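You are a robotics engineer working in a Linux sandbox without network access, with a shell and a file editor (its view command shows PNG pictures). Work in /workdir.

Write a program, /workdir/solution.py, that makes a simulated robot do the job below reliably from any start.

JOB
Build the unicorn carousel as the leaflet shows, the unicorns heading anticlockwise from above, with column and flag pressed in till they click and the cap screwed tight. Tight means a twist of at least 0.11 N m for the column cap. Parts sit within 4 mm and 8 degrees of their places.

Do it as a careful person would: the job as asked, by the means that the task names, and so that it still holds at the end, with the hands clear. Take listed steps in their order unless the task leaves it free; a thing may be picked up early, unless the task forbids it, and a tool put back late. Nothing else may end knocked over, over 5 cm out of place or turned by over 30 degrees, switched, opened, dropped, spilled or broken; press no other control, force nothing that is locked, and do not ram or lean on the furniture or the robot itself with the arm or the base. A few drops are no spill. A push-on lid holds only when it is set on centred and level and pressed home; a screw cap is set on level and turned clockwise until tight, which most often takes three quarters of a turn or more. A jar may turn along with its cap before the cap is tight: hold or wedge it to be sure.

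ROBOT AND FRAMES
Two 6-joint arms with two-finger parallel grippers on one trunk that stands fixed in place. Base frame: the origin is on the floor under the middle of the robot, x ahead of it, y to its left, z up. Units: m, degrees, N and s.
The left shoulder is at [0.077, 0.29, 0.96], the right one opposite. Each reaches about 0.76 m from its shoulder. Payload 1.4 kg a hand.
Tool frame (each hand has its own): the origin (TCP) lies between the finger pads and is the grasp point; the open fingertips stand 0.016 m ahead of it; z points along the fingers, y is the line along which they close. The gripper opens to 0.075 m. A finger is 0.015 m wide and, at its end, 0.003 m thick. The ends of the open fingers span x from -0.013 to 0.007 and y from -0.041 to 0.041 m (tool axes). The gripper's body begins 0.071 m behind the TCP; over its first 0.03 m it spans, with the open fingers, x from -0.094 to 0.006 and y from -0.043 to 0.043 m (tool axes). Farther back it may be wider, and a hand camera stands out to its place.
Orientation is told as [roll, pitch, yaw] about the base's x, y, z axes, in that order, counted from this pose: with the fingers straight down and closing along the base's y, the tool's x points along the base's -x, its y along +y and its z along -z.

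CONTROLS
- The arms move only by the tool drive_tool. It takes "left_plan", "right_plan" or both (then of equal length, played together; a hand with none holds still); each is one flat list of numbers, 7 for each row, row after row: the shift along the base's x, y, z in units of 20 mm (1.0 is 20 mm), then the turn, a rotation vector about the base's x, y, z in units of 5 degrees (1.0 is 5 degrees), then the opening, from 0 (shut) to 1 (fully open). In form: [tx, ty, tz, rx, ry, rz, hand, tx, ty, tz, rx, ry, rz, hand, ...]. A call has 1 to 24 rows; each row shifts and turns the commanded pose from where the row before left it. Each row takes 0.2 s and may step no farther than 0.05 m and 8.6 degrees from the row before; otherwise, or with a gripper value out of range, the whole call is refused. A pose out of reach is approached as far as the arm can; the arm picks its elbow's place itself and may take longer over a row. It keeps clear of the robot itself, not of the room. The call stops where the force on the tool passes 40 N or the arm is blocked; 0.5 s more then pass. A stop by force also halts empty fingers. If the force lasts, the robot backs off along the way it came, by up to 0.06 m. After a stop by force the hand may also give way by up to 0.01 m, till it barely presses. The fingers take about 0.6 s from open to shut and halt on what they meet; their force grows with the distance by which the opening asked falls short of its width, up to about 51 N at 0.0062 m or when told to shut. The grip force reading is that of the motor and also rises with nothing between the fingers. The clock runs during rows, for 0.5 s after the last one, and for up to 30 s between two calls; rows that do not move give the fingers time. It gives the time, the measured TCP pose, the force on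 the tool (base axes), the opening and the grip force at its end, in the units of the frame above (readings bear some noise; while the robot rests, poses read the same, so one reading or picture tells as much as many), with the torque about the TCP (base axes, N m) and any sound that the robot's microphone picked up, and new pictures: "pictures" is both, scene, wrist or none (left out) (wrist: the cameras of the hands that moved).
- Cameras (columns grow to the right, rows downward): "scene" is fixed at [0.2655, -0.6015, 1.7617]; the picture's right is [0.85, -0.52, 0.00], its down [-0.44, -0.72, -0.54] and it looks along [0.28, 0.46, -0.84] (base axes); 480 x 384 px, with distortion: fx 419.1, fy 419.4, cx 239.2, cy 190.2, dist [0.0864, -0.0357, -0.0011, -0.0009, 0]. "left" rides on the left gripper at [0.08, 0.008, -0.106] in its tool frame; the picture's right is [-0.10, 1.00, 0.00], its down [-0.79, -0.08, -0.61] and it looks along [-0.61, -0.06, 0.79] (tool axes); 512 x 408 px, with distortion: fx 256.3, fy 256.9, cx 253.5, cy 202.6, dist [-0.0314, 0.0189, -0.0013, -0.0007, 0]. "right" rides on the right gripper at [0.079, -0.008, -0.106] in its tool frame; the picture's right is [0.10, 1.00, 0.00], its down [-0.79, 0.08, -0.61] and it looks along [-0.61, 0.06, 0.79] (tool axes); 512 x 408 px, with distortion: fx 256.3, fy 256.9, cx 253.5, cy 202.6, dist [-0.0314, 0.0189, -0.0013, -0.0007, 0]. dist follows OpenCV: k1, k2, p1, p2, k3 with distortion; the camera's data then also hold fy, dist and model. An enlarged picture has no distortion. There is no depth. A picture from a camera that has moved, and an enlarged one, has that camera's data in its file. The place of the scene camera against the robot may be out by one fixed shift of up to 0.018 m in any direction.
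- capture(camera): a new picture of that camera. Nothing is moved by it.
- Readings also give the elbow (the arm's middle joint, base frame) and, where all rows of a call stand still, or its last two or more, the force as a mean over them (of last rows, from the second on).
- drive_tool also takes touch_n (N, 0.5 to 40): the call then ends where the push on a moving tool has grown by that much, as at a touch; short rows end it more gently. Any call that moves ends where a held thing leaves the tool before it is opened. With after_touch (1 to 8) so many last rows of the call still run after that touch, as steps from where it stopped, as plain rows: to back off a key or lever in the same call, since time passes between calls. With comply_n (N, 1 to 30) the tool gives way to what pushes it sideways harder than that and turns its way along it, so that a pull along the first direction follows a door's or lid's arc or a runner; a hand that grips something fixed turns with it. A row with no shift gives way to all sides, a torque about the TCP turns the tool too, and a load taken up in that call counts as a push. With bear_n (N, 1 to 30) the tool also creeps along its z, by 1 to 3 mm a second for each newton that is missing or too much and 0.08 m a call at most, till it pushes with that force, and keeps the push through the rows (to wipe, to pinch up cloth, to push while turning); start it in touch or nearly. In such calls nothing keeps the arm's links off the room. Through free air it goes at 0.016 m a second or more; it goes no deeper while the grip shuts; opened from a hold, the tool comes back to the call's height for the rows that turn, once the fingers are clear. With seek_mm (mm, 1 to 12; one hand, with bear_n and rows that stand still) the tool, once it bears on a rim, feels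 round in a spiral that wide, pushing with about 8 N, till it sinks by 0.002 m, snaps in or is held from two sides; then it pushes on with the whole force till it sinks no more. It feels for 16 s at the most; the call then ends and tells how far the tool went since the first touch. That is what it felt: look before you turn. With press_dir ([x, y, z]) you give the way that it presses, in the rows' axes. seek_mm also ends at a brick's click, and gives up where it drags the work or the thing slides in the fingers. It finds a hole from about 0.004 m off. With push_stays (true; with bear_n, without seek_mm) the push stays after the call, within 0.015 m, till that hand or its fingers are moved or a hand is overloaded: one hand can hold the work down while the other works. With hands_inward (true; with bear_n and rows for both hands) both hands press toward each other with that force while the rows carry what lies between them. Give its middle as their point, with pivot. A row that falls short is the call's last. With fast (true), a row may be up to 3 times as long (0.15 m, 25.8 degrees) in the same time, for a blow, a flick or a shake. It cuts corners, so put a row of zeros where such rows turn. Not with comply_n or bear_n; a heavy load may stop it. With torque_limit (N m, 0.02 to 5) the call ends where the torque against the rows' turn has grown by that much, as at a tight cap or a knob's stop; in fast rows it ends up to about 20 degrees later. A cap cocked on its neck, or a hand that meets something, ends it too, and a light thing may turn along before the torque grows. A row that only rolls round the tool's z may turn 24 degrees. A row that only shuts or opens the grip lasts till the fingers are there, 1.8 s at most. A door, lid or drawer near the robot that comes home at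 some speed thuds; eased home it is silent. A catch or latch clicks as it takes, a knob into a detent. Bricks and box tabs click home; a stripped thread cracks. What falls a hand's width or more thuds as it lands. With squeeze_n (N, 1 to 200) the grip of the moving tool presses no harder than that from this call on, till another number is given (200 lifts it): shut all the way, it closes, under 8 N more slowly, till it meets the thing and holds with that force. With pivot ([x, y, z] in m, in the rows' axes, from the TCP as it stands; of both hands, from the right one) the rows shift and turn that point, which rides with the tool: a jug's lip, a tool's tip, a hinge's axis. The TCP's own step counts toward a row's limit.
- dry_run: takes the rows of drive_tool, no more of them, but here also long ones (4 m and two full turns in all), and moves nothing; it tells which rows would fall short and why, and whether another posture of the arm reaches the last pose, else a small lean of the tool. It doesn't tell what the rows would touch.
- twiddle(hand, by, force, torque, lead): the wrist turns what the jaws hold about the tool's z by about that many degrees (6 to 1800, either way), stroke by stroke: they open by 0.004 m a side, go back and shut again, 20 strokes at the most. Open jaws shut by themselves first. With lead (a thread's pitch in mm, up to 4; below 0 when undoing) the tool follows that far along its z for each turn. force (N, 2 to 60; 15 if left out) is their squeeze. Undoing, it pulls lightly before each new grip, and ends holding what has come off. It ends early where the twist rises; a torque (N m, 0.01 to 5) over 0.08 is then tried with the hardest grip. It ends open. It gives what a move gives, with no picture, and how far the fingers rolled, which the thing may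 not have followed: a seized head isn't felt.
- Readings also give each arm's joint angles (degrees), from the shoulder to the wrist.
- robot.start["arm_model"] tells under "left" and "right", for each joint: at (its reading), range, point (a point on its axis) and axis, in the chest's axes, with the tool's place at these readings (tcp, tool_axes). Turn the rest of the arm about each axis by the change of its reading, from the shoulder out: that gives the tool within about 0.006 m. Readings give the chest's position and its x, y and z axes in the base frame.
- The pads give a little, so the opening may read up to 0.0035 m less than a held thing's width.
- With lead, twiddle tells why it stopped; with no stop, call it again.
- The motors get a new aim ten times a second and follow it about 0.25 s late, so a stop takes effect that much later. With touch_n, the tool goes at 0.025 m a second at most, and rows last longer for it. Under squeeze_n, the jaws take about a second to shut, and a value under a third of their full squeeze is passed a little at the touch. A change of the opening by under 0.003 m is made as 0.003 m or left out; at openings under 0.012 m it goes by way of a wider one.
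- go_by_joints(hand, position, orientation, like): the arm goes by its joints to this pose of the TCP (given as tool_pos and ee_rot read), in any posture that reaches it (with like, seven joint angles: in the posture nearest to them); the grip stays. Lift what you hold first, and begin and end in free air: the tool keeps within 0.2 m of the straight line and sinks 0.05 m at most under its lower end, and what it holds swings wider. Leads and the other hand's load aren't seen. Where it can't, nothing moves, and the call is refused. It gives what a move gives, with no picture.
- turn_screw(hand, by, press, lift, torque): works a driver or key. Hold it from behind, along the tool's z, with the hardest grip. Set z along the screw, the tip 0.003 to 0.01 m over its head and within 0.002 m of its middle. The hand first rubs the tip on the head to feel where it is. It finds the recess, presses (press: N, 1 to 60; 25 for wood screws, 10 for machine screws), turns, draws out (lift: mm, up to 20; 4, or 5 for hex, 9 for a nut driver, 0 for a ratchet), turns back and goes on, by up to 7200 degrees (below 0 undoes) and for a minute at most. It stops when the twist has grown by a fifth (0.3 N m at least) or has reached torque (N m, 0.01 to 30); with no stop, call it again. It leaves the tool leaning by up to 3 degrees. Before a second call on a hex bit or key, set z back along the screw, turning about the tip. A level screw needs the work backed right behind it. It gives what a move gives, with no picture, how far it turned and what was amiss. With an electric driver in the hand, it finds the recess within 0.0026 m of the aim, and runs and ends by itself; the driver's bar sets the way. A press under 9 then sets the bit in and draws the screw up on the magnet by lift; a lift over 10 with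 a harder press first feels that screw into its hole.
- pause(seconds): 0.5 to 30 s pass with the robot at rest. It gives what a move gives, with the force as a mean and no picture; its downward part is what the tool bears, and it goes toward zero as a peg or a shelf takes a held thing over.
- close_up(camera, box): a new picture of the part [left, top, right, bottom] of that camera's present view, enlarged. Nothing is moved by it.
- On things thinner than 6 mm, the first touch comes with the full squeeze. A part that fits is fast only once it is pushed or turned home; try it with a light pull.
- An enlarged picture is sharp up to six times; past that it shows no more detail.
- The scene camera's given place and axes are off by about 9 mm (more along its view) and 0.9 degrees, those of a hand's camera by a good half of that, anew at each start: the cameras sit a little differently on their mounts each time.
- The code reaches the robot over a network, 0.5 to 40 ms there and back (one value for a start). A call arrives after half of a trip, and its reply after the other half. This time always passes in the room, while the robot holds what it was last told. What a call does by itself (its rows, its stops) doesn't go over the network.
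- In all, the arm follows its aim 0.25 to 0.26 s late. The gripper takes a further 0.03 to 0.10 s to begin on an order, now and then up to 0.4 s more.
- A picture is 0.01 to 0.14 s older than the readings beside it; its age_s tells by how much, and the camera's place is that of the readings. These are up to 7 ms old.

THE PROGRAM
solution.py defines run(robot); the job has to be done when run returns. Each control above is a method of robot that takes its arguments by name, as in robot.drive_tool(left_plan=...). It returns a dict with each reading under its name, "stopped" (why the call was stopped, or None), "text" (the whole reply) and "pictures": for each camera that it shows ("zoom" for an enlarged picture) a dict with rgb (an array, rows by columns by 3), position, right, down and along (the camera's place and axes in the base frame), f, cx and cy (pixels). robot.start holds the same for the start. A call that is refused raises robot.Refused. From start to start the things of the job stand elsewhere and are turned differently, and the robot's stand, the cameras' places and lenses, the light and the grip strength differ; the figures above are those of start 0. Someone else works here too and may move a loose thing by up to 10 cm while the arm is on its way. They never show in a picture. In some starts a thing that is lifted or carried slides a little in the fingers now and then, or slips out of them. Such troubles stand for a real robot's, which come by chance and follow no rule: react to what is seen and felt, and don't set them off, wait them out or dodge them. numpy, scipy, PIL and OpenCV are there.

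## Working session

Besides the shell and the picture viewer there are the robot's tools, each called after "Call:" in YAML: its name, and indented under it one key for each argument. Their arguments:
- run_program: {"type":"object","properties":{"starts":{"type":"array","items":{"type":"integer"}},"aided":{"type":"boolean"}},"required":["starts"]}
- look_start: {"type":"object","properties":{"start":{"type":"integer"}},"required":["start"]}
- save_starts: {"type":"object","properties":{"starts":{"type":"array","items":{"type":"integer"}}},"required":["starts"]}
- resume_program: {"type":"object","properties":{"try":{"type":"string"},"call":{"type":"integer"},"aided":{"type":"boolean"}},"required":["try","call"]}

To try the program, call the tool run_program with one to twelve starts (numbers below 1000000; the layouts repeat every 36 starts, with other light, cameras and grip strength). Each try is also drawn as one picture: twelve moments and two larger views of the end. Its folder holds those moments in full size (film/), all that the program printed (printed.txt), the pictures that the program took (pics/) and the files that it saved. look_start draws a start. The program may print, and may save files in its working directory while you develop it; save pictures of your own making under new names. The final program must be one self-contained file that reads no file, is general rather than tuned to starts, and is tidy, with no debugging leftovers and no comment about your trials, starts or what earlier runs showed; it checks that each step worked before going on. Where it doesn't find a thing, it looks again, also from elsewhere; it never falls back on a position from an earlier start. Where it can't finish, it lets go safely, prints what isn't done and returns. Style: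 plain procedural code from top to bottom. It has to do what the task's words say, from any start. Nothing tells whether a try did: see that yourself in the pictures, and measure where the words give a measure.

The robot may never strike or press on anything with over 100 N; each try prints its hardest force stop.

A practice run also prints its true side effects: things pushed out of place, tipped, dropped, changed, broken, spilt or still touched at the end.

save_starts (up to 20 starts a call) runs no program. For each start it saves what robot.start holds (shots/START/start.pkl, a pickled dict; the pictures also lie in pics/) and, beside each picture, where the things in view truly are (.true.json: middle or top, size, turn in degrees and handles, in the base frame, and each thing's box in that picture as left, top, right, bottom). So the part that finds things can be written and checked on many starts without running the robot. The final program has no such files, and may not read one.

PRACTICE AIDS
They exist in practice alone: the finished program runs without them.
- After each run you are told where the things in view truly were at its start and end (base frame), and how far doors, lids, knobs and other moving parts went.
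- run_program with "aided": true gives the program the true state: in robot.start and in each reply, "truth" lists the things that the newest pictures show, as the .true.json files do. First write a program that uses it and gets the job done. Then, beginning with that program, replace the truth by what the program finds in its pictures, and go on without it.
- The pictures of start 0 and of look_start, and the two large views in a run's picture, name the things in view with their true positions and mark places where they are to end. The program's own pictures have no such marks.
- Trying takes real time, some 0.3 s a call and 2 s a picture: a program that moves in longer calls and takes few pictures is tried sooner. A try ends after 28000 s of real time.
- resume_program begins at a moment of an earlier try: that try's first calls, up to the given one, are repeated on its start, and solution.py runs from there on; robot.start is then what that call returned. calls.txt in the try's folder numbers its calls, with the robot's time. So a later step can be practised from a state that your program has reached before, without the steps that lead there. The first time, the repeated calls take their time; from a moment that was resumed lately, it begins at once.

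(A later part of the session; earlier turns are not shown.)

```bash
cd /workdir; cat src/10_poses.py src/20_arm.py src/30_motion.py
```

```text
"""Build the unicorn carousel with two soft arms and their hand cameras.

The arms are first calibrated on the carousel's base. Every part is found by its colour and then
located by fitting its outline. Grasps and paths are sampled and checked against a model of the
table. While one hand brings a part to its place the other one watches, so that each fit is
aimed from two views. Poses are 4 x 4 matrices in the base frame; the tables of shapes are in mm.
"""
import itertools

import cv2
import numpy as np
from numpy.linalg import inv, norm
from scipy.optimize import least_squares
from scipy.spatial.transform import Rotation

MM = 0.001
DEG = np.pi / 180
TABLE = 0.74
UP = np.array([0.0, 0.0, 1.0])
X, Y, Z = 0, 1, 2
RANDOM = np.random.default_rng(0)
WORLD = {"robot": None, "arms": [], "things": [], "sounds": ""}


class Trouble(Exception):
    """A step did not work out; it may be tried again."""


# ---------------------------------------------------------------------------------------- poses

def shift(x=0.0, y=0.0, z=0.0):
    """Translations; like the other pose functions it takes arrays, too."""
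    offset = np.stack(np.broadcast_arrays(x, y, z), -1)
    pose = np.tile(np.eye(4), offset.shape[:-1] + (1, 1))
    pose[..., :3, 3] = offset
    return pose


def turn(axis, angle):
    pose = shift(np.zeros_like(angle))
    i, j = (axis + 1) % 3, (axis + 2) % 3
    pose[..., i, i] = pose[..., j, j] = np.cos(angle)
    pose[..., j, i] = np.sin(angle)
    pose[..., i, j] = -np.sin(angle)
    return pose


def twist(vector):
    """The pose for a translation and a rotation vector."""
    pose = shift(*vector[:3])
    pose[:3, :3] = Rotation.from_rotvec(vector[3:]).as_matrix()
    return pose


def difference(pose, origin):
    """Translation and rotation vector from origin to pose, in the base frame's axes."""
    spin = pose[..., :3, :3] @ np.swapaxes(origin[..., :3, :3], -1, -2)
    return np.concatenate([pose[..., :3, 3] - origin[..., :3, 3],
                           Rotation.from_matrix(spin).as_rotvec()], -1)


def nudged(pose, step):
    """The pose moved by a step as difference() tells it."""
    moved = twist(step) @ pose
    moved[:3, 3] = pose[:3, 3] + step[:3]
    return moved


def carry(pose, points):
    return np.asarray(points) @ np.swapaxes(pose[..., :3, :3], -1, -2) + (
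        pose[..., :3, 3] if np.ndim(points) == 1 else pose[..., None, :3, 3])


def unit(vectors):
    return vectors / (norm(vectors, axis=-1, keepdims=True) + 1e-12)


def standing(point, axis=UP, front=(1.0, 0.01, 0.02)):
    """The pose at point with its z along axis and its x as near to front as can be."""
    axis = unit(np.asarray(axis, float))
    side = unit(np.cross(axis, front))
    pose = shift(*point)
    pose[:3, :3] = np.c_[np.cross(side, axis), side, axis]
    return pose


def bearing(vector):
    return np.arctan2(vector[..., 1], vector[..., 0])


def wrapped(angle, period=2 * np.pi):
    return (angle + period / 2) % period - period / 2


def lean(pose, axis=UP):
    return np.arccos(np.clip(pose[..., :3, 2] @ axis, -1, 1))


def hand_pose(heading, tilt):
    """Fingers down, then tipped forward along the heading; the camera is on the near side."""
    return turn(Z, heading) @ turn(Y, np.pi - tilt)
# ------------------------------------------------------------------------------------ arm model

JOINT_AXES = (Z, Y, Y, Y, X, Z)
JOINT_STEPS = [shift(*step) for step in [
    (0, 0, 0), (0.02, 0, 0), (0, 0, 0.264), (-0.06, 0, 0.245), (0, 0, 0.074), (0, 0, 0)]]
TOOL_STEP = np.array([0.044, 0.0, 0.1663])
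LOWEST = np.array([-143, -80, 26, -83, -83, -113]) * DEG
HIGHEST = np.array([143, 112, 165, 83, 83, 113]) * DEG
LINK_MASSES = [(1, 1.4, (0, 0, 0.13)), (2, 1.0, (-0.05, 0, 0.12)), (3, 0.45, (0, 0, 0.05)),
               (4, 0.35, (0, 0, 0.02)), (5, 0.65, (0, 0, 0.07))]
STIFFNESS = np.array([80, 80, 80, 20, 10, 10])                      # N m per radian
FRICTION = np.array([0.35, 1.1, 0.7, 0.75, 0.5, 0.55]) * DEG        # lag behind the command
SCATTER = np.array([0.08, 0.1, 0.14, 0.15, 0.15, 0.08]) * DEG       # of where a joint stops
SAG = np.array([0, 0.05, 0, 0.35, 0.9, 0]) * DEG                    # per N m, unseen by the motors
PLAY = np.array([0.16, 0.05, 0.03, 0.04, 0.08, 0.07]) * DEG
JAW = 0.075


def link_frames(root, joints):
    """The frames of the six links and of the tool."""
    frames = [root]
    for i, axis in enumerate(JOINT_AXES):
        frames.append(frames[-1] @ JOINT_STEPS[i] @ turn(axis, joints[..., i]))
    return np.stack(frames[1:] + [frames[-1] @ shift(*TOOL_STEP)], -3)


def tool_pose(root, joints):
    return link_frames(root, joints)[..., 6, :, :]


def solve_joints(root, tool):
    """Joint angles for tool poses; NaN where they are out of reach."""
    wrist = inv(root) @ tool @ shift(*-TOOL_STEP)
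    swing = bearing(wrist[..., :3, 3])
    flat = turn(Z, -swing) @ wrist
    pitch = wrapped(np.arctan2(flat[..., 0, 2], flat[..., 2, 2]) - np.pi / 2) + np.pi / 2
    out = flat[..., 0, 3] - 0.02 - 0.074 * np.sin(pitch)
    high = flat[..., 2, 3] - 0.074 * np.cos(pitch)
    upper, fore = 0.264, np.hypot(0.06, 0.245)
    cosine = (out ** 2 + high ** 2 - upper ** 2 - fore ** 2) / (2 * upper * fore)
    bend = np.arccos(np.where(abs(cosine) <= 1, cosine, np.nan))
    shoulder = np.arctan2(out, high) - np.arctan2(fore * np.sin(bend), upper + fore * cosine)
    elbow = bend + np.arctan2(0.06, 0.245)
    return np.stack([swing, shoulder, elbow, pitch - shoulder - elbow,
                     np.arcsin(np.clip(-flat[..., 1, 2], -1, 1)),
                     np.arctan2(flat[..., 1, 0], flat[..., 1, 1])], -1)


def leeway(joints):
    """How far the joints are from the ends of their ranges; negative if out of reach."""
    return np.nan_to_num(np.minimum(joints - LOWEST, HIGHEST - joints), nan=-1).min(-1)


def jacobian(frames, point):
    """How a point that rides on the tool shifts and turns with each joint."""
    axes = np.stack([frames[..., i, :3, axis] for i, axis in enumerate(JOINT_AXES)], -2)
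    shifts = np.cross(axes, point[..., None, :] - frames[..., :6, :3, 3])
    return np.swapaxes(np.concatenate([shifts, axes], -1), -1, -2)


def weight_torques(joints):
    frames = link_frames(np.eye(4), joints)
    return sum(-9.81 * mass * jacobian(frames, carry(frames[..., link, :, :], centre))[..., 2, :]
               * (np.arange(6) <= link) for link, mass, centre in LINK_MASSES)


def bent(arm, joints):
    """By how much the links stand off from what the motors read."""
    return arm["offset"] + arm["sag"] * weight_torques(joints)


def posture(arm):
    return arm["read"] + bent(arm, arm["read"]) - arm["play"] * arm["slack"]


def tool_now(arm):
    return tool_pose(arm["root"], posture(arm))


def other(arm):
    return next(one for one in WORLD["arms"] if one is not arm)


def read_tool(reply, side):
    pose = shift(*reply[side + "_tool_pos"])
    pose[:3, :3] = Rotation.from_euler("xyz", reply[side + "_ee_rot"], degrees=True).as_matrix()
    return pose @ turn(Y, np.pi)


def read_joints(arm, reply):
    """The motors' angles, refined by the tool pose, which is told with more digits."""
    told, flip = np.array(reply[arm["side"] + "_joint angles"]), -arm["sign"]
    joints = np.array([flip * told[0], told[1], told[3], told[4],
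                       flip * (told[5] - 90), flip * told[6]]) * DEG
    frames = link_frames(arm["stand"], joints)
    scale = np.repeat([0.1 * MM, 0.1 * DEG, 0.1 * DEG, 0.1 * DEG], 3)
    matrix = np.r_[jacobian(frames, frames[6, :3, 3]), np.eye(6)] / scale[:, None]
    error = np.r_[difference(read_tool(reply, arm["side"]), frames[6]), np.zeros(6)] / scale
    return joints + np.linalg.lstsq(matrix, error, rcond=None)[0]


def new_arm(side, sign, start):
    picture = start["pictures"][side]
    camera = standing(picture["position"], picture["along"], picture["right"])
    mount = inv(read_tool(start, side)) @ camera
    stand = shift(0.06, 0.3 * sign, 0.96)
    arm = {"side": side, "sign": sign, "stand": stand, "root": stand, "mount": mount,
           "given mount": mount, "offset": np.zeros(6), "sag": SAG, "play": PLAY,
           "slack": np.zeros(6), "lag": np.array([-FRICTION, FRICTION]), "opening": JAW,
           "width": JAW, "held": None, "grip": np.eye(4),
           "lens": {key: picture[key] for key in ("f", "cx", "cy")},
           "size": np.array(picture["rgb"].shape[1::-1])}
    arm["read"] = read_joints(arm, start)
    arm["command"] = arm["read"].copy()
    return arm
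# --------------------------------------------------------------------------------------- motion

def take_readings(reply):
    for arm in WORLD["arms"]:
        joints = read_joints(arm, reply)
        arm["slack"] = np.clip(arm["slack"] + (joints - arm["read"]) / arm["play"], -1, 1)
        arm["read"] = joints
        arm["width"] = reply[arm["side"] + "_grip_width"]
        arm["wrench"] = np.r_[reply[arm["side"] + "_force"], reply[arm["side"] + "_moment"]]
        if arm["held"]:
            arm["held"]["pose"] = tool_now(arm) @ arm["grip"]
    WORLD["reply"] = reply  #D


def drive(arm, commands, **options):
    """Send joint commands, a row or more for each, and give the wrist time to come to rest."""
    joints = [arm["command"]]
    for command in list(commands) + [commands[-1]] * 2:
        step = difference(*tool_pose(arm["stand"], np.array([command, joints[-1]])))
        count = int(max(norm(step[:3]) / 0.04, norm(step[3:]) / (7 * DEG),
                        abs(command - joints[-1]).max() / (9 * DEG))) + 1
        joints.extend(np.linspace(joints[-1], command, count + 1)[1:])
    poses = tool_pose(arm["stand"], np.array(joints))
    steps = difference(poses[1:], poses[:-1]) / np.repeat([0.02, 5 * DEG], 3)
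    rows = np.c_[steps, np.full(len(steps), arm["opening"] / JAW)]
    for first in range(0, len(rows), 24):
        plan = rows[first:first + 24]
        reply = WORLD["robot"].drive_tool(**{arm["side"] + "_plan": plan.ravel().tolist()},
                                          **options)
        arm["command"] = joints[first + len(plan)]
        take_readings(reply)
        trace(arm, plan, reply)  #D
        if reply["stopped"]:
            arm["command"] = arm["read"].copy()
            raise Trouble(f"the {arm['side']} arm was stopped: {reply['stopped']}")


def lag_for(arm, way):
    """How far the command has to lead joints that move this way (+1 or -1), or rest (0)."""
    return arm["lag"].mean(0) + way * (arm["lag"][1] - arm["lag"][0]) / 2


def command_for(arm, joints, way):
    return joints - bent(arm, joints) + arm["play"] * way + lag_for(arm, way)


def learn_lag(arm, way):
    """Update the lags of the joints that have just come to rest after moving this way."""
    error = np.clip(arm["command"] - arm["read"] - lag_for(arm, way), -DEG, DEG) * abs(way)
    arm["lag"] += error * np.array([0.35 - 0.15 * way, 0.35 + 0.15 * way])


def follow(arm, path, pace=0.035, learn=True):
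    """Move through the postures of a path, gently at both ends; pace is the longest row."""
    path = np.vstack([posture(arm), path])
    hops = difference(*[tool_pose(arm["root"], ends) for ends in (path[1:], path[:-1])])
    lengths = np.maximum(norm(hops[:, :3], axis=1), 0.3 * abs(np.diff(path, axis=0)).max(1))
    marks = np.r_[0, np.cumsum(lengths + 1e-9)]
    count = int(marks[-1] / pace) + 3
    speed = np.minimum(np.minimum(np.arange(count) + 0.8, np.arange(count)[::-1] + 0.4), 2)
    where = np.cumsum(speed) / speed.sum() * marks[-1]
    rows = np.stack([np.interp(where, marks, column) for column in path.T], 1)
    anchor, way, commands = path[0], np.zeros(6), []
    for row in rows:
        moving = abs(row - anchor) > 0.25 * DEG
        way = np.where(moving, np.sign(row - anchor), way)
        anchor = np.where(moving, row, anchor)
        commands.append(command_for(arm, row, way))
    drive(arm, commands)
    if learn:
        learn_lag(arm, way * (way * (path[-1] - rows[len(rows) // 2]) > 0.7 * DEG))


def line(arm, start, end):
    """The postures along a straight line between two tool poses."""
    step = difference(end, start)
    count = int(max(norm(step[:3]) / 0.01, norm(step[3:]) / (4 * DEG))) + 2
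    poses = np.array([nudged(start, step * part) for part in np.linspace(0, 1, count)])
    joints = solve_joints(arm["root"], poses)
    if leeway(joints).min() < -3.5 * DEG:
        raise Trouble("a straight move is out of reach")
    return joints


def glide(arm, goal, pace=0.012, learn=True):
    follow(arm, line(arm, tool_now(arm), goal)[1:], pace, learn)


def settle(arm, goal, point, tolerance, tries=8):
    """Bring a point that rides on the tool precisely to where the goal pose puts it.

    Sticking joints cannot make small steps and stop with some scatter. So as few joints as
    will do are moved, each from a little way off, until the readings are within the tolerance
    (three shifts and three turns in the base frame's axes).
    """
    for _ in range(tries):
        joints = posture(arm)
        frames = link_frames(arm["root"], joints)
        here = frames[6] @ shift(*point)
        error = difference(goal @ shift(*point), here) / tolerance
        if abs(error).max() < 1:
            return
        effect = jacobian(frames, here[:3, 3])
        scaled = effect / np.asarray(tolerance)[:, None]
        options = []
        for chosen in np.array(list(itertools.product((0, 1), repeat=6))[1:]):
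            part = scaled * chosen
            change = np.linalg.solve(part.T @ part + np.eye(6) / (4 * DEG) ** 2, part.T @ error)
            cost = norm(error - part @ change) ** 2 + norm(part * SCATTER) ** 2
            options.append((cost, change, chosen))
        _, change, chosen = min(options, key=lambda option: option[0])
        short = abs(change) < 0.6 * DEG
        rising = short & (abs(effect[2]) > 0.1)
        way = np.where(rising, -np.sign(effect[2]), np.sign(change)) * chosen
        end = command_for(arm, joints + change, way)
        start = np.where(short, command_for(arm, joints + change - way * 0.7 * DEG, -way),
                         command_for(arm, joints, way))
        start = np.where(chosen, start, end)
        drive(arm, [start] * (1 + short[chosen > 0].any())
              + [start + (end - start) * part for part in (0.45, 0.75, 0.92, 1)])
        learn_lag(arm, way)


def set_jaws(arm, opening, **options):
    arm["opening"] = float(np.clip(opening, 0, JAW))
    drive(arm, [arm["command"]], **options)
```

```bash
cd /workdir; cat src/40_shapes.py src/45_parts.py src/50_room.py
```

```text
# --------------------------------------------------------------------------------------- shapes

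def lathe(profile, at=(0, 0), hides=True):
    """A turned surface. Rows are r, z and, with a 0, that no edge shows there; up the outside."""
    rows = np.array([(*row, 1)[:3] for row in profile], float)
    points, centres = rows[:, :2] * MM, np.tile(np.array(at) * MM, (len(rows), 1))
    normals = unit(np.diff(points, axis=0)[:, ::-1] * [1, -1])
    outward = unit(np.r_[normals[:1], normals[1:] + normals[:-1], normals[-1:]])
    return {"faces": list(np.c_[centres[1:], points[:-1], points[1:]]) if hides else [],
            "rims": list(np.c_[centres, points, outward][(rows[:, 2] > 0) & (rows[:, 0] > 0)])}


def prism(corners, half, pose=np.eye(4)):
    """A convex plate with its corners (x, z) anticlockwise, from -half to half along y."""
    flat = np.array(corners, float)
    front, back = [carry(pose, np.insert(flat, 1, y, axis=1) * MM) for y in (-half, half)]
    ahead = np.roll(front, -1, axis=0)
    across = unit(back[0] - front[0])
    normals = np.r_[unit(np.cross(across, ahead - front)), [-across, across]]
    levels = np.sum(normals * np.r_[front, front[:1], back[:1]], axis=1)
    lines = np.r_[np.c_[front, ahead], np.c_[back, np.roll(back, -1, axis=0)], np.c_[front, back]]
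    return {"lines": list(lines), "blocks": [np.c_[normals, levels]]}


def rod(radius, low, high, at=(0, 0)):
    """A cylinder to keep clear of: middle, half sizes of its core, and radius."""
    return {"solids": [np.array([*at, (low + high) / 2, 0, 0, (high - low) / 2, radius]) * MM]}


def box(low, high):
    """A box to keep clear of."""
    low, high = np.array(low), np.array(high)
    return {"solids": [np.r_[(low + high) / 2, (high - low) / 2, 0] * MM]}


def plank(low, high):
    """A box that also has an outline."""
    corners = [(low[0], low[2]), (high[0], low[2]), (high[0], high[2]), (low[0], high[2])]
    middle = shift(y=(low[1] + high[1]) / 2 * MM)
    return {**prism(corners, (high[1] - low[1]) / 2, middle), **box(low, high)}


def balls(start, end, radius):
    """A row of spheres that stands for something that is moved."""
    count = int(np.ceil(norm(np.subtract(end, start)) / (1.4 * radius))) + 1
    return {"balls": list(np.c_[np.linspace(start, end, count), np.full(count, radius)] * MM)}


def hoop(span, height, radius):
    angles = np.linspace(0, 2 * np.pi, int(5 * span / radius) + 1, endpoint=False)
    return {"balls": [np.array([span * np.cos(a), span * np.sin(a), height, radius]) * MM
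                      for a in angles]}


def joined(*pieces):
    shape = {key: [row for piece in pieces for row in piece.get(key, [])]
             for key in ("faces", "rims", "lines", "blocks", "solids", "balls")}
    shape["balls"] = np.reshape(shape["balls"], (-1, 4))
    solids = np.reshape(shape["solids"], (-1, 7))
    if len(solids):
        half = solids[:, 3:6] + solids[:, 6:] * [1, 1, 0]
        low, high = (solids[:, :3] - half).min(0), (solids[:, :3] + half).max(0)
        shape.update(middle=(low + high) / 2, radius=norm(high - low) / 2, height=high[2])
    return shape


def new_thing(kind, pose):
    return {"kind": kind, "shape": SHAPES[kind], "pose": pose, "placed": False}


def middle_of(thing):
    return carry(thing["pose"], thing["shape"]["middle"])


def things_of(*kinds):
    return [thing for thing in WORLD["things"] if thing["kind"] in kinds]


def all_but(*things):
    return [thing for thing in WORLD["things"] if not any(thing is one for one in things)]
HOLE_CIRCLE = 56
HOLES = [(HOLE_CIRCLE, 0), (0, HOLE_CIRCLE), (-HOLE_CIRCLE, 0), (0, -HOLE_CIRCLE)]

SHAPES = {
    "base": joined(
        lathe([(0, 0), (62, 0), (62, 18), (58, 22), (3.9, 22), (3.9, 44.6), (2.7, 46), (0, 46)]),
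        rod(62, 0, 22), rod(4, 22, 46)),
    "deck": joined(
        lathe([(4.3, 0, 0), (75, 0), (75, 15), (25.5, 15), (25.5, 31), (23.45, 31), (22.25, 29.8),
               (22.25, 15, 0), (4.3, 15), (4.3, 0, 0)]),
        *[lathe([(4, 15, 0), (3.1, 15)], hole, hides=False) for hole in HOLES],
        rod(75, 0, 15), rod(25.5, 15, 31), hoop(67.5, 7.5, 8)),
}
# ------------------------------------------------------------------------------------ clearance

FAR = 0.04
FINGER = joined(*[balls((front, half, z), (back, half, z), radius) for z, front, back, half, radius
                  in [(13.5, 4.5, -4.5, 1.5, 2.5), (8, 4, -10, 2, 3), (0, 3, -18, 2.5, 4),
                      (-10, 2, -29, 3.5, 5), (-23, 0, -42, 6, 7), (-38, -3, -58, 9, 10),
                      (-56, -5, -84, 12, 12)]])["balls"]
PALM = joined(*[balls((-12, y, -82), (-76, y, -82), 17) for y in (-31, 0, 31)],
              balls((-44, 0, -110), (-44, 0, -180), 31), balls((-5, 0, -113), (60, 0, -115), 10),
              balls((87, 0, -115), (87, 0, -115), 24))["balls"]
LINK_BALLS = [(3, joined(balls((0, 0, 0), (0, 0, 0), 42), balls((-70, 0, 74), (-50, 0, 74), 38))),
              (2, joined(balls((-60, 0, 60), (-60, 0, 220), 38))),
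              (1, joined(balls((0, 0, 110), (0, 0, 264), 48)))]
ARM_SOLIDS = [(6, joined(box((-96, -62, -98), (8, 62, -30)), box((-50, -48, -30), (8, 48, 17)),
                         rod(31, -200, -95, (-44, 0)), box((-20, -8, -122), (70, 8, -106)),
                         rod(24, -135, -95, (87, 0)))),
              (3, joined(box((-100, -35, -38), (38, 35, 108)))),
              (2, joined(box((-95, -36, -40), (30, 36, 80)), rod(36, 60, 245, (-60, 0)))),
              (1, joined(rod(45, -40, 300)))]


def arm_balls(arm, joints, opening):
    """Spheres (x, y, z, radius) that fill the hand and the arm at these postures."""
    frames = link_frames(arm["root"], joints)
    finger = FINGER + [0, opening / 2, 0, 0]
    groups = [(6, np.r_[finger, finger * [1, -1, 1, 1], PALM])]
    groups += [(link, shape["balls"]) for link, shape in LINK_BALLS]
    return np.concatenate([moved_balls(frames[..., link, :, :], rows) for link, rows in groups], -2)


def moved_balls(pose, rows):
    centres = carry(pose, rows[:, :3])
    return np.concatenate([centres, np.broadcast_to(rows[:, 3:], centres.shape[:-1] + (1,))], -1)


def arm_things(arm, joints=None):
    """The arm as obstacles for the other one."""
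    frames = link_frames(arm["root"], posture(arm) if joints is None else joints)
    return [{"shape": shape, "pose": frames[link], "berth": 0.02} for link, shape in ARM_SOLIDS]


def gaps(spheres, obstacles):
    """The least distance, up to FAR, from each set of spheres to the table and the obstacles."""
    flat = spheres.reshape(-1, 4)
    order = np.argsort(flat[:, 2] - flat[:, 3])
    centres, radii = flat[order, :3], flat[order, 3]
    lows = centres[:, 2] - radii
    least = np.minimum(lows - TABLE, FAR)
    for thing in obstacles:
        pose, shape, berth = thing["pose"], thing["shape"], thing.get("berth", 0)
        middle, span = middle_of(thing), shape["radius"] + berth + FAR
        count = np.searchsorted(lows, middle[2] + span)
        apart = centres[:count] - middle
        near = np.flatnonzero(np.einsum("ij,ij->i", apart, apart) < (span + radii[:count]) ** 2)
        if not len(near):
            continue
        local = (centres[near] - pose[:3, 3]) @ pose[:3, :3]
        for solid in shape["solids"]:
            x, y, z = (abs(local - solid[:3]) - solid[3:6]).T
            side = (np.hypot(np.maximum(x, 0), np.maximum(y, 0))
                    + np.minimum(np.maximum(x, y), 0) - solid[6])
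            distance = (np.hypot(np.maximum(side, 0), np.maximum(z, 0))
                        + np.minimum(np.maximum(side, z), 0))
            least[near] = np.minimum(least[near], distance - radii[near] - berth)
    result = np.empty(len(flat))
    result[order] = least
    return result.reshape(spheres.shape[:-1]).min(-1)


def room(arm, joints, obstacles=None):
    """The clearance of the arm, and of what it holds, at these postures."""
    if obstacles is None:
        obstacles = all_but(arm["held"]) + arm_things(other(arm))
    spheres = arm_balls(arm, joints, arm["width"])
    if arm["held"]:
        load = moved_balls(tool_pose(arm["root"], joints) @ arm["grip"],
                           arm["held"]["shape"]["balls"])
        spheres = np.concatenate([spheres, load], -2)
    return gaps(spheres, obstacles)


def free_way(arm, start, end, margins):
    """Whether the straight way between two postures is clear; near its ends less room will do."""
    distance = 0.45 * abs(end - start).max()
    part = np.linspace(0, 1, int(distance / 0.012) + 2)
    needed = np.minimum.reduce([margins[0] + 0.12 * distance * part, np.full(len(part), 0.022),
                                margins[1] + 0.12 * distance * (1 - part)])
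    return bool((room(arm, start + part[:, None] * (end - start)) > needed).all())


def find_way(arm, goal):
    """A clear path to a posture, by way of up to two others, or None."""
    start = posture(arm)
    first, last = np.minimum(room(arm, np.array([start, goal])) - 2 * MM, 0.022)
    if free_way(arm, start, goal, (first, last)):
        return [goal]
    for spread in (12, 25, 45):
        part = RANDOM.uniform(0, 1, (150, 1))
        stops = start + part * (goal - start) + RANDOM.normal(0, spread * DEG, (150, 6))
        for end, rows in ((start, stops[:30]), (goal, stops[30:60])):
            rise = shift(*RANDOM.uniform((-0.08, -0.04, 0), (0.03, 0.04, 0.16), (30, 3)).T)
            rows[:] = solve_joints(arm["root"], rise @ tool_pose(arm["root"], end))
        stops = stops[leeway(stops) > 0]
        stops = stops[room(arm, stops) > 0.028]
        outward, onward = norm(stops - start, axis=1), norm(stops - goal, axis=1)
        starts, ends = [], []
        for i in np.argsort(outward + onward)[:45]:
            leaves = free_way(arm, start, stops[i], (first, 1))
            arrives = free_way(arm, stops[i], goal, (1, last))
            if leaves and arrives:
                return [stops[i], goal]
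            starts += [i] * leaves
            ends += [i] * arrives
        pairs = sorted(itertools.product(starts, ends), key=lambda pair: outward[pair[0]]
                       + norm(stops[pair[0]] - stops[pair[1]]) + onward[pair[1]])
        for i, j in pairs[:30]:
            if free_way(arm, stops[i], stops[j], (1, 1)):
                return [stops[i], stops[j], goal]
    return None


def travel(arm, goal):
    path = find_way(arm, goal)
    if path is None:
        raise Trouble(f"no clear way for the {arm['side']} arm")
    follow(arm, path)
```

```bash
cd /workdir; cat src/60_vision.py src/65_views.py
```

```text
# ------------------------------------------------------------------------------ fitting outlines

def snap(arm, centre=None, radius=1.0):
    """An undistorted picture from the hand's camera, enlarged round a point if one is given."""
    camera, lens, size = tool_now(arm) @ arm["mount"], arm["lens"], arm["size"]
    local = UP if centre is None else carry(inv(camera), centre)
    span = 2 * radius * lens["f"] * norm(local) / local[2] ** 2
    half = size / 2 * np.clip(span / size[1], 1 / 6, 1)
    middle = np.clip(local[:2] / local[2] * lens["f"] + [lens["cx"], lens["cy"]], half, size - half)
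    corners = np.r_[middle - half, middle + half].tolist()
    told = WORLD["robot"].close_up(camera=arm["side"], box=corners)["pictures"]["zoom"]
    own = arm_balls(arm, posture(arm), arm["width"])[:2 * len(FINGER) + 12]
    picture = {"rgb": told["rgb"], "f": told["f"], "centre": np.array([told["cx"], told["cy"]]),
               "pose": camera, "arm": arm,
               "smooth": cv2.GaussianBlur(told["rgb"].astype(np.float32), (0, 0), 0.8),
               "hands": np.r_[own, arm_balls(other(arm), posture(other(arm)), other(arm)["width"])]}
    snapped(picture, told)  #D
    return picture


def pixels(picture, points):
    local = carry(inv(picture["pose"]), points)
    return local[..., :2] / np.maximum(local[..., 2:], MM) * picture["f"] + picture["centre"]


def rays(picture, spots):
    flat = (np.asarray(spots, float) - picture["centre"]) / picture["f"]
    return unit(np.insert(flat, 2, 1, axis=-1)) @ picture["pose"][:3, :3].T


def on_level(picture, spots, height):
    """Where the rays through these pixels meet a level plane."""
    eye, along = picture["pose"][:3, 3], rays(picture, spots)
    return eye + along * (height - eye[2]) / np.minimum(along[..., 2:], -0.01)


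def hidden_by_shape(shape, points, eye):
    """Which points, in the shape's frame, it hides from the eye."""
    way, hidden = eye - points, np.zeros(len(points), bool)
    with np.errstate(all="ignore"):
        for cx, cy, r0, z0, r1, z1 in shape["faces"]:
            x, y = points[:, 0] - cx, points[:, 1] - cy
            if abs(z1 - z0) < 1e-6:
                t = (z0 - points[:, 2]) / way[:, 2]
                r = np.hypot(x + t * way[:, 0], y + t * way[:, 1])
                hidden |= (t > 0) & (t < 1) & ((r - r0) * (r - r1) < 0)
                continue
            slope = (r1 - r0) / (z1 - z0)
            r, growth = r0 + slope * (points[:, 2] - z0), slope * way[:, 2]
            a = way[:, 0] ** 2 + way[:, 1] ** 2 - growth ** 2
            b = x * way[:, 0] + y * way[:, 1] - r * growth
            root = np.sqrt(b * b - a * (x * x + y * y - r * r))
            for t in ((-b - root) / a, (-b + root) / a):
                z = points[:, 2] + t * way[:, 2]
                hidden |= (t > 0) & (t < 1) & ((z - z0) * (z - z1) < 0)
        for planes in shape["blocks"]:
            rate = way @ planes[:, :3].T + 1e-12
            t = (planes[:, 3] - 0.2 * MM - points @ planes[:, :3].T) / rate
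            hidden |= np.where(rate < 0, t, 0).max(1) < np.where(rate > 0, t, 1).min(1)
    return hidden


def hidden_by_balls(spheres, points, eye):
    way, centres = points - eye, spheres[:, :3] - eye
    length, dots = np.sum(way ** 2, axis=-1)[..., None], way @ centres.T
    t = np.clip(dots / length, 0, 1)
    return (np.sum(centres ** 2, axis=1) - 2 * t * dots + t * t * length
            < spheres[:, 3] ** 2).any(-1)


def hidden_by_things(things, points, eye):
    hidden = np.zeros(len(points), bool)
    for thing in things:
        bound = np.r_[middle_of(thing), thing["shape"]["radius"]][None]
        near = hidden_by_balls(bound, points, eye) & ~hidden
        if near.any():
            back = inv(thing["pose"])
            hidden[near] = hidden_by_shape(thing["shape"], carry(back, points[near]),
                                           carry(back, eye))
    return hidden


def outline(shape, eye, gap):
    """Points and tangents of the edges that the shape shows to the eye, in its own frame."""
    rows = []
    for cx, cy, r, z, out, up in shape["rims"]:
        count = int(np.clip(2 * np.pi * r / gap, 12, 120))
        c, s = [f(np.arange(count) * 2 * np.pi / count) for f in (np.cos, np.sin)]
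        rows.append(np.c_[cx + r * c, cy + r * s, z + 0 * c, -s, c, 0 * c,
                          out * c, out * s, up + 0 * c])
    lines = [np.r_[ends, 0, 0, 0] for ends in shape["lines"]]
    for cx, cy, r0, z0, r1, z1 in shape["faces"]:
        if z1 - z0 > 2 * MM:
            slope = (r1 - r0) / (z1 - z0)
            cosine = (r0 + slope * (eye[2] - z0)) / (np.hypot(eye[0] - cx, eye[1] - cy) + 1e-9)
            for sign in (1, -1) if abs(cosine) < 0.95 else ():
                angle = bearing(eye - [cx, cy, 0]) + sign * np.arccos(cosine)
                c, s = np.cos(angle), np.sin(angle)
                lines.append(np.array([cx + r0 * c, cy + r0 * s, z0,
                                       cx + r1 * c, cy + r1 * s, z1, c, s, -slope]))
    for row in lines:
        way = row[3:6] - row[:3]
        count = int(np.clip(norm(way) / gap, 1, 60))
        points = row[:3] + way * (np.arange(count)[:, None] + 0.5) / count
        rows.append(np.c_[points, np.tile(np.r_[unit(way), row[6:]], (count, 1))])
    rows = np.concatenate(rows)
    rows = rows[~hidden_by_shape(shape, rows[:, :3] + 0.25 * MM * rows[:, 6:], eye)]
    return rows[:, :3], rows[:, 3:6]


def drawn(picture, thing):
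    """The visible points of a thing's outline: in its frame, in the picture, and their normals."""
    pose, eye = thing["pose"], picture["pose"][:3, 3]
    gap = 5 * norm(middle_of(thing) - eye) / picture["f"]
    local, tangents = outline(thing["shape"], carry(inv(pose), eye), gap)
    points = carry(pose, local)
    spots = pixels(picture, points)
    along = unit(pixels(picture, carry(pose, local + 1e-4 * tangents)) - spots)
    keep = (spots > 4).all(1) & (spots < np.array(picture["rgb"].shape[1::-1]) - 5).all(1)
    keep &= ~hidden_by_balls(picture["hands"], points, eye)
    others = [one for one in all_but(thing, thing.get("original")) if one.get("sure")]
    keep[keep] = ~hidden_by_things(others, points[keep] + 0.3 * MM * unit(eye - points[keep]), eye)
    return local[keep], spots[keep], along[keep] @ [[0, 1], [-1, 0]]


def sample(image, spots):
    return cv2.remap(image, *spots.astype(np.float32).transpose(2, 0, 1), cv2.INTER_LINEAR,
                     borderMode=cv2.BORDER_REPLICATE)


def best_slide(picture, thing, reach):
    """The shift in pixels, up to reach, that lays a thing's outline best on the edges."""
    if "edges" not in picture:
        gx, gy = [cv2.Sobel(picture["smooth"], -1, *way, scale=0.125) for way in ((1, 0), (0, 1))]
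        xx, xy, yy = (gx * gx).sum(2), (gx * gy).sum(2), (gy * gy).sum(2)
        picture["edges"] = [
            cv2.GaussianBlur(((xx * c * c + 2 * xy * c * s + yy * s * s) / (xx + yy + 25)) ** 3,
                             (0, 0), 1.3)
            for c, s in [(float(np.cos(a)), float(np.sin(a))) for a in np.arange(12) * np.pi / 12]]
    maps = [np.pad(edges, reach) for edges in picture["edges"]]
    _, spots, normals = drawn(picture, thing)
    size = 2 * reach + 1
    score = np.zeros((size, size), np.float32)
    for (x, y), way in zip(np.round(spots).astype(int),
                           np.round(bearing(normals) * 12 / np.pi).astype(int) % 12):
        score += maps[way][y:y + size, x:x + size]
    away = np.linspace(-1, 1, size) ** 2
    score = (score + 1e-6) * (1 - 0.12 * (away + away[:, None]))
    return np.array(np.unravel_index(score.argmax(), score.shape))[::-1] - reach


def find_edges(picture, thing, reach, slide=0):
    """For each point of the outline, the three strongest edges across it."""
    local, spots, normals = drawn(picture, thing)
    if len(local) < 5:
        return None
    steps = np.arange(-reach - 1, reach + 1.01, 0.5)
    across = (spots + slide)[:, None] + steps[:, None] * normals[:, None]
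    along = normals[:, None, ::-1] * [1, -1]
    profile = sum(sample(picture["smooth"], across + k * along) for k in (-1, 0, 1)) / 3
    slope = cv2.GaussianBlur(norm(profile[:, 2:] - profile[:, :-2], axis=2), (5, 1), 1)
    before, here, after = slope[:, :-2], slope[:, 1:-1], slope[:, 2:]
    peaks = np.where((here > before) & (here >= after), here, 0)
    top = np.arange(len(local))[:, None], np.argsort(-peaks, axis=1)[:, :3]
    offsets = steps[2:-2] + 0.25 * (before - after) / np.minimum(before - 2 * here + after, -1e-6)
    power = peaks[top]
    found = power > np.maximum(2.5, 0.2 * power[:, :1])
    levels = np.where(found, offsets[top], 1e3) + np.sum(normals * (spots + slide), 1)[:, None]
    return {"picture": picture, "thing": thing, "local": local, "normals": normals,
            "levels": levels, "power": power * found, "slide": slide}


def misfit(cue, slide=0):
    """How far each point of the outline lies from its nearest edge, and how strong that is."""
    spots = pixels(cue["picture"], carry(cue["thing"]["pose"], cue["local"])) + slide
    errors = np.sum(cue["normals"] * spots, 1)[:, None] - cue["levels"]
    nearest = np.arange(len(errors)), abs(errors).argmin(1)
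    return errors[nearest], cue["power"][nearest]


def near(subject, shifts, turns, pose=None, reference=None):
    """A belief that a thing or camera has a pose, maybe relative to another, within mm and deg."""
    spread = np.r_[np.broadcast_to(shifts, 3) * MM, np.broadcast_to(turns, 3) * DEG]
    return subject, reference, subject["pose"].copy() if pose is None else pose, spread


def improve(cues, beliefs, scale):
    """One Gauss-Newton step on the poses that the beliefs are about; gives the information."""
    free = list({id(belief[0]): belief[0] for belief in beliefs}.values())
    slots = {id(one): slice(6 * i, 6 * i + 6) for i, one in enumerate(free)}
    rows, errors = [], []

    def add(error, blocks):
        row = np.zeros((len(error), 6 * len(free)))
        for one, block in blocks:
            if id(one) in slots:
                row[:, slots[id(one)]] = block
        rows.append(row)
        errors.append(error)

    for cue in cues:
        picture, thing, normals = cue["picture"], cue["thing"], cue["normals"]
        error, power = misfit(cue, cue["slide"])
        weight = (np.sqrt(np.minimum(power / 12, 1) * min(1, 80 / len(error)))
                  / (1 + (error / scale) ** 2))
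        error = error - np.sum(normals * cue["slide"], 1)
        cue["slide"] = 0
        points = carry(thing["pose"], cue["local"])
        local = carry(inv(picture["pose"]), points)
        pull = np.c_[normals, -np.sum(normals * local[:, :2], 1) / local[:, 2]]
        pull = pull * (weight * picture["f"] / local[:, 2])[:, None] @ picture["pose"][:3, :3].T
        add(weight * error, [(one, sign * np.c_[pull, np.cross(points - one["pose"][:3, 3], pull)])
                             for one, sign in ((thing, 1), (picture, -1))])
    for subject, reference, pose, spread in beliefs:
        expected = pose if reference is None else reference["pose"] @ pose
        own = np.kron(np.eye(2), expected[:3, :3].T) / spread[:, None]
        blocks = [(subject, own)]
        if reference is not None:
            lever = np.eye(6)
            lever[:3, 3:] = np.cross(np.eye(3), expected[:3, 3] - reference["pose"][:3, 3]).T
            blocks.append((reference, -own @ lever))
        add(own @ difference(subject["pose"], expected), blocks)
    matrix = np.concatenate(rows)
    information = matrix.T @ matrix
    step = -np.linalg.solve(information, matrix.T @ np.concatenate(errors))
    for one in free:
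        one["pose"] = nudged(one["pose"], step[slots[id(one)]])
    return information


def fit(pictures, searches, beliefs):
    """Lay outlines on the pictures' edges. searches: each thing and how far off it may be.

    Each thing's "match" then tells, for each picture, the share of its outline that fits.
    """
    cues = []
    for picture, (thing, doubt) in itertools.product(pictures, searches):
        scale = picture["f"] / norm(middle_of(thing) - picture["pose"][:3, 3])
        slide = best_slide(picture, thing, int(np.clip(doubt * scale, 2, 110))) if doubt else 0
        cues.append(find_edges(picture, thing, 8, slide))
    for reach, scales in ((0, (5, 5, 4)), (8, (4, 3, 2)), (5, (2, 1.5, 1)), (3, (0.8, 0.8))):
        if reach:
            cues = [find_edges(picture, thing, reach)
                    for picture, (thing, _) in itertools.product(pictures, searches)]
        for scale in scales:
            information = improve([cue for cue in cues if cue], beliefs, scale)
    for i, (thing, _) in enumerate(searches):
        own = cues[i::len(searches)]
        thing["match"] = np.array([np.mean(abs(misfit(cue)[0]) < 1.2) if cue else 0 for cue in own])
        thing["points"] = np.array([len(cue["local"]) if cue else 0 for cue in own])
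    fitted(pictures, searches, cues)  #D
    return information
# ---------------------------------------------------------------------------------------- views

def viewpoints(arm, centre, radius, distances, elevations, obstacles=None, count=4000):
    """Random clear postures from which the hand's camera sees a ball whole, and the eyes' places."""
    lens = arm["lens"]
    spots = RANDOM.uniform(0, arm["size"], (count, 2))
    sights = unit(np.c_[(spots - [lens["cx"], lens["cy"]]) / lens["f"], np.ones(count)])
    ranges = RANDOM.uniform(*distances, count)
    hand = arm_balls(arm, np.zeros(6), arm["width"])[:2 * len(FINGER) + 12]
    hand = moved_balls(inv(tool_pose(arm["root"], np.zeros(6)) @ arm["mount"]), hand)
    spare = np.arccos(sights @ unit(hand[:, :3]).T) - hand[:, 3] / norm(hand[:, :3], axis=1)
    rim = np.minimum(spots, arm["size"] - spots).min(1) / lens["f"] * sights[:, 2] ** 2
    good = (np.minimum(spare.min(1), rim) > 0.9 * radius / ranges) & (sights[:, 2] > 0.8)
    sights, ranges = np.tile(sights[good], (count, 1))[:count], np.tile(ranges[good], count)[:count]
    if not good.any():
        return np.zeros((0, 6)), np.zeros((0, 3))
    heading = bearing(centre - arm["root"][:3, 3]) + RANDOM.uniform(-110, 110, count) * DEG
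    cameras = (hand_pose(heading, RANDOM.uniform(-35, 95, count) * DEG)
               @ turn(Z, RANDOM.uniform(-50, 50, count) * DEG) @ arm["mount"])
    along = np.einsum("nij,nj->ni", cameras[:, :3, :3], sights)
    cameras[:, :3, 3] = centre - along * ranges[:, None]
    joints = solve_joints(arm["root"], cameras @ inv(arm["mount"]))
    elevation = np.arcsin(-along[:, 2]) / DEG
    good = (leeway(joints) > 3 * DEG) & (elevation > elevations[0]) & (elevation < elevations[1])
    joints, eyes = joints[good][:250], cameras[good, :3, 3][:250]
    good = room(arm, joints, obstacles) > 0.025 if len(joints) else []
    return joints[good], eyes[good]


def go_to_one(arm, postures, costs):
    """Travel to the cheapest of some postures that there is a way to."""
    for i in np.argsort(costs)[:4]:
        path = find_way(arm, postures[i])
        if path:
            follow(arm, path)
            return
    raise Trouble(f"no posture for the {arm['side']} arm to go to")


def effort(arm, postures):
    return norm((postures - posture(arm)) * [1, 1, 1, 0.5, 0.5, 0.3], axis=-1)


def park(arm):
    """Draw the arm back to its own side."""
    rest = np.array([15 * arm["sign"], -15, 90, 75, 0, 0]) * DEG
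    if effort(arm, rest) > 5 * DEG:
        travel(arm, rest)


# ---------------------------------------------------------------------------------- calibration

CALIBRATION_SPREAD = np.r_[[6 * MM] * 3, [DEG] * 3, [3 * MM] * 3, [0.5 * DEG] * 3,
                           0, [1.5 * DEG] * 5, [0.3] * 12]


def set_calibration(arm, values):
    values = values * CALIBRATION_SPREAD
    arm.update(root=arm["stand"] @ twist(values[:6]), mount=arm["given mount"] @ twist(values[6:12]),
               offset=values[12:18], sag=SAG * (1 + values[18:24]), play=PLAY * (1 + values[24:]))


def solve_calibration(base, views):
    """Fit both arms' errors and the base's place to the views; gives each view's misfit."""
    count = len(CALIBRATION_SPREAD)

    def misfits(values):
        base["pose"] = shift(*values[-2:] * 0.01, TABLE)
        errors = []
        for arm, own, part in zip(WORLD["arms"], views, values[:-2].reshape(2, count)):
            set_calibration(arm, part)
            if own:
                read, torques, slack, seen, weights = map(np.array, zip(*own))
                joints = read + arm["offset"] + arm["sag"] * torques - arm["play"] * slack
                error = difference(tool_pose(arm["root"], joints) @ arm["mount"] @ seen, base["pose"])
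                errors.append(np.einsum("nij,nj->ni", weights, error))
        return np.concatenate(errors)

    first = np.r_[np.zeros(2 * count), base["pose"][:2, 3] / 0.01]
    result = least_squares(lambda values: np.r_[misfits(values).ravel(), values[:-2]], first,
                           method="lm", xtol=1e-4, ftol=1e-4)
    WORLD["calibration"] = result.x  #D
    return norm(misfits(result.x), axis=1)


def view_base(arm, base, doubt):
    """One sighting of the base for the calibration, or None."""
    picture = snap(arm, middle_of(base), 0.07 + doubt)
    trial = dict(base)
    for attempt in range(20):
        jitter = RANDOM.normal(0, min(attempt, 1), 6) * np.repeat([0.4 * doubt, 2.5 * DEG], 3)
        trial["pose"] = nudged(base["pose"], jitter * [1, 1, 1, 1, 1, 0])
        information = fit([picture], [(trial, doubt + 0.01)], [near(trial, 40, 10, base["pose"])])
        if trial["match"][0] > 0.7 and trial["points"][0] > 120:
            spread = inv(information) / 4 + np.diag(np.r_[[0.25 * MM] * 3, [0.06 * DEG] * 2, 1] ** 2)
            return (arm["read"], weight_torques(arm["read"]), arm["slack"],
                    inv(picture["pose"]) @ trial["pose"], np.linalg.cholesky(inv(spread)).T)
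    return None


def calibrate(base):
    """Look at the base from many postures and learn how the arms and cameras truly stand."""
    views = [[], []]
    for arm, own in zip(WORLD["arms"], views):
        park(other(arm))
        been = [posture(arm)]
        for _ in range(14):
            postures, _ = viewpoints(arm, middle_of(base), 0.075 if own else 0.09, (0.22, 0.45),
                                     (35 if own else 55, 85))
            apart = norm((postures[:, None] - np.array(been)) * [2, 1, 1, 1, 1, 0.6], axis=2).min(1)
            go_to_one(arm, postures, -apart if own else effort(arm, postures))
            been.append(posture(arm))
            view = view_base(arm, base, 0.04 if len(own) < 2 else 0.015)
            if view:
                own.append(view)
                misfits = solve_calibration(base, views)
                say("cal", arm["side"], len(postures), dg(been[-1]), misfits[-1].round(1))  #D
            if len(own) == 9:
                break
    return misfits
```

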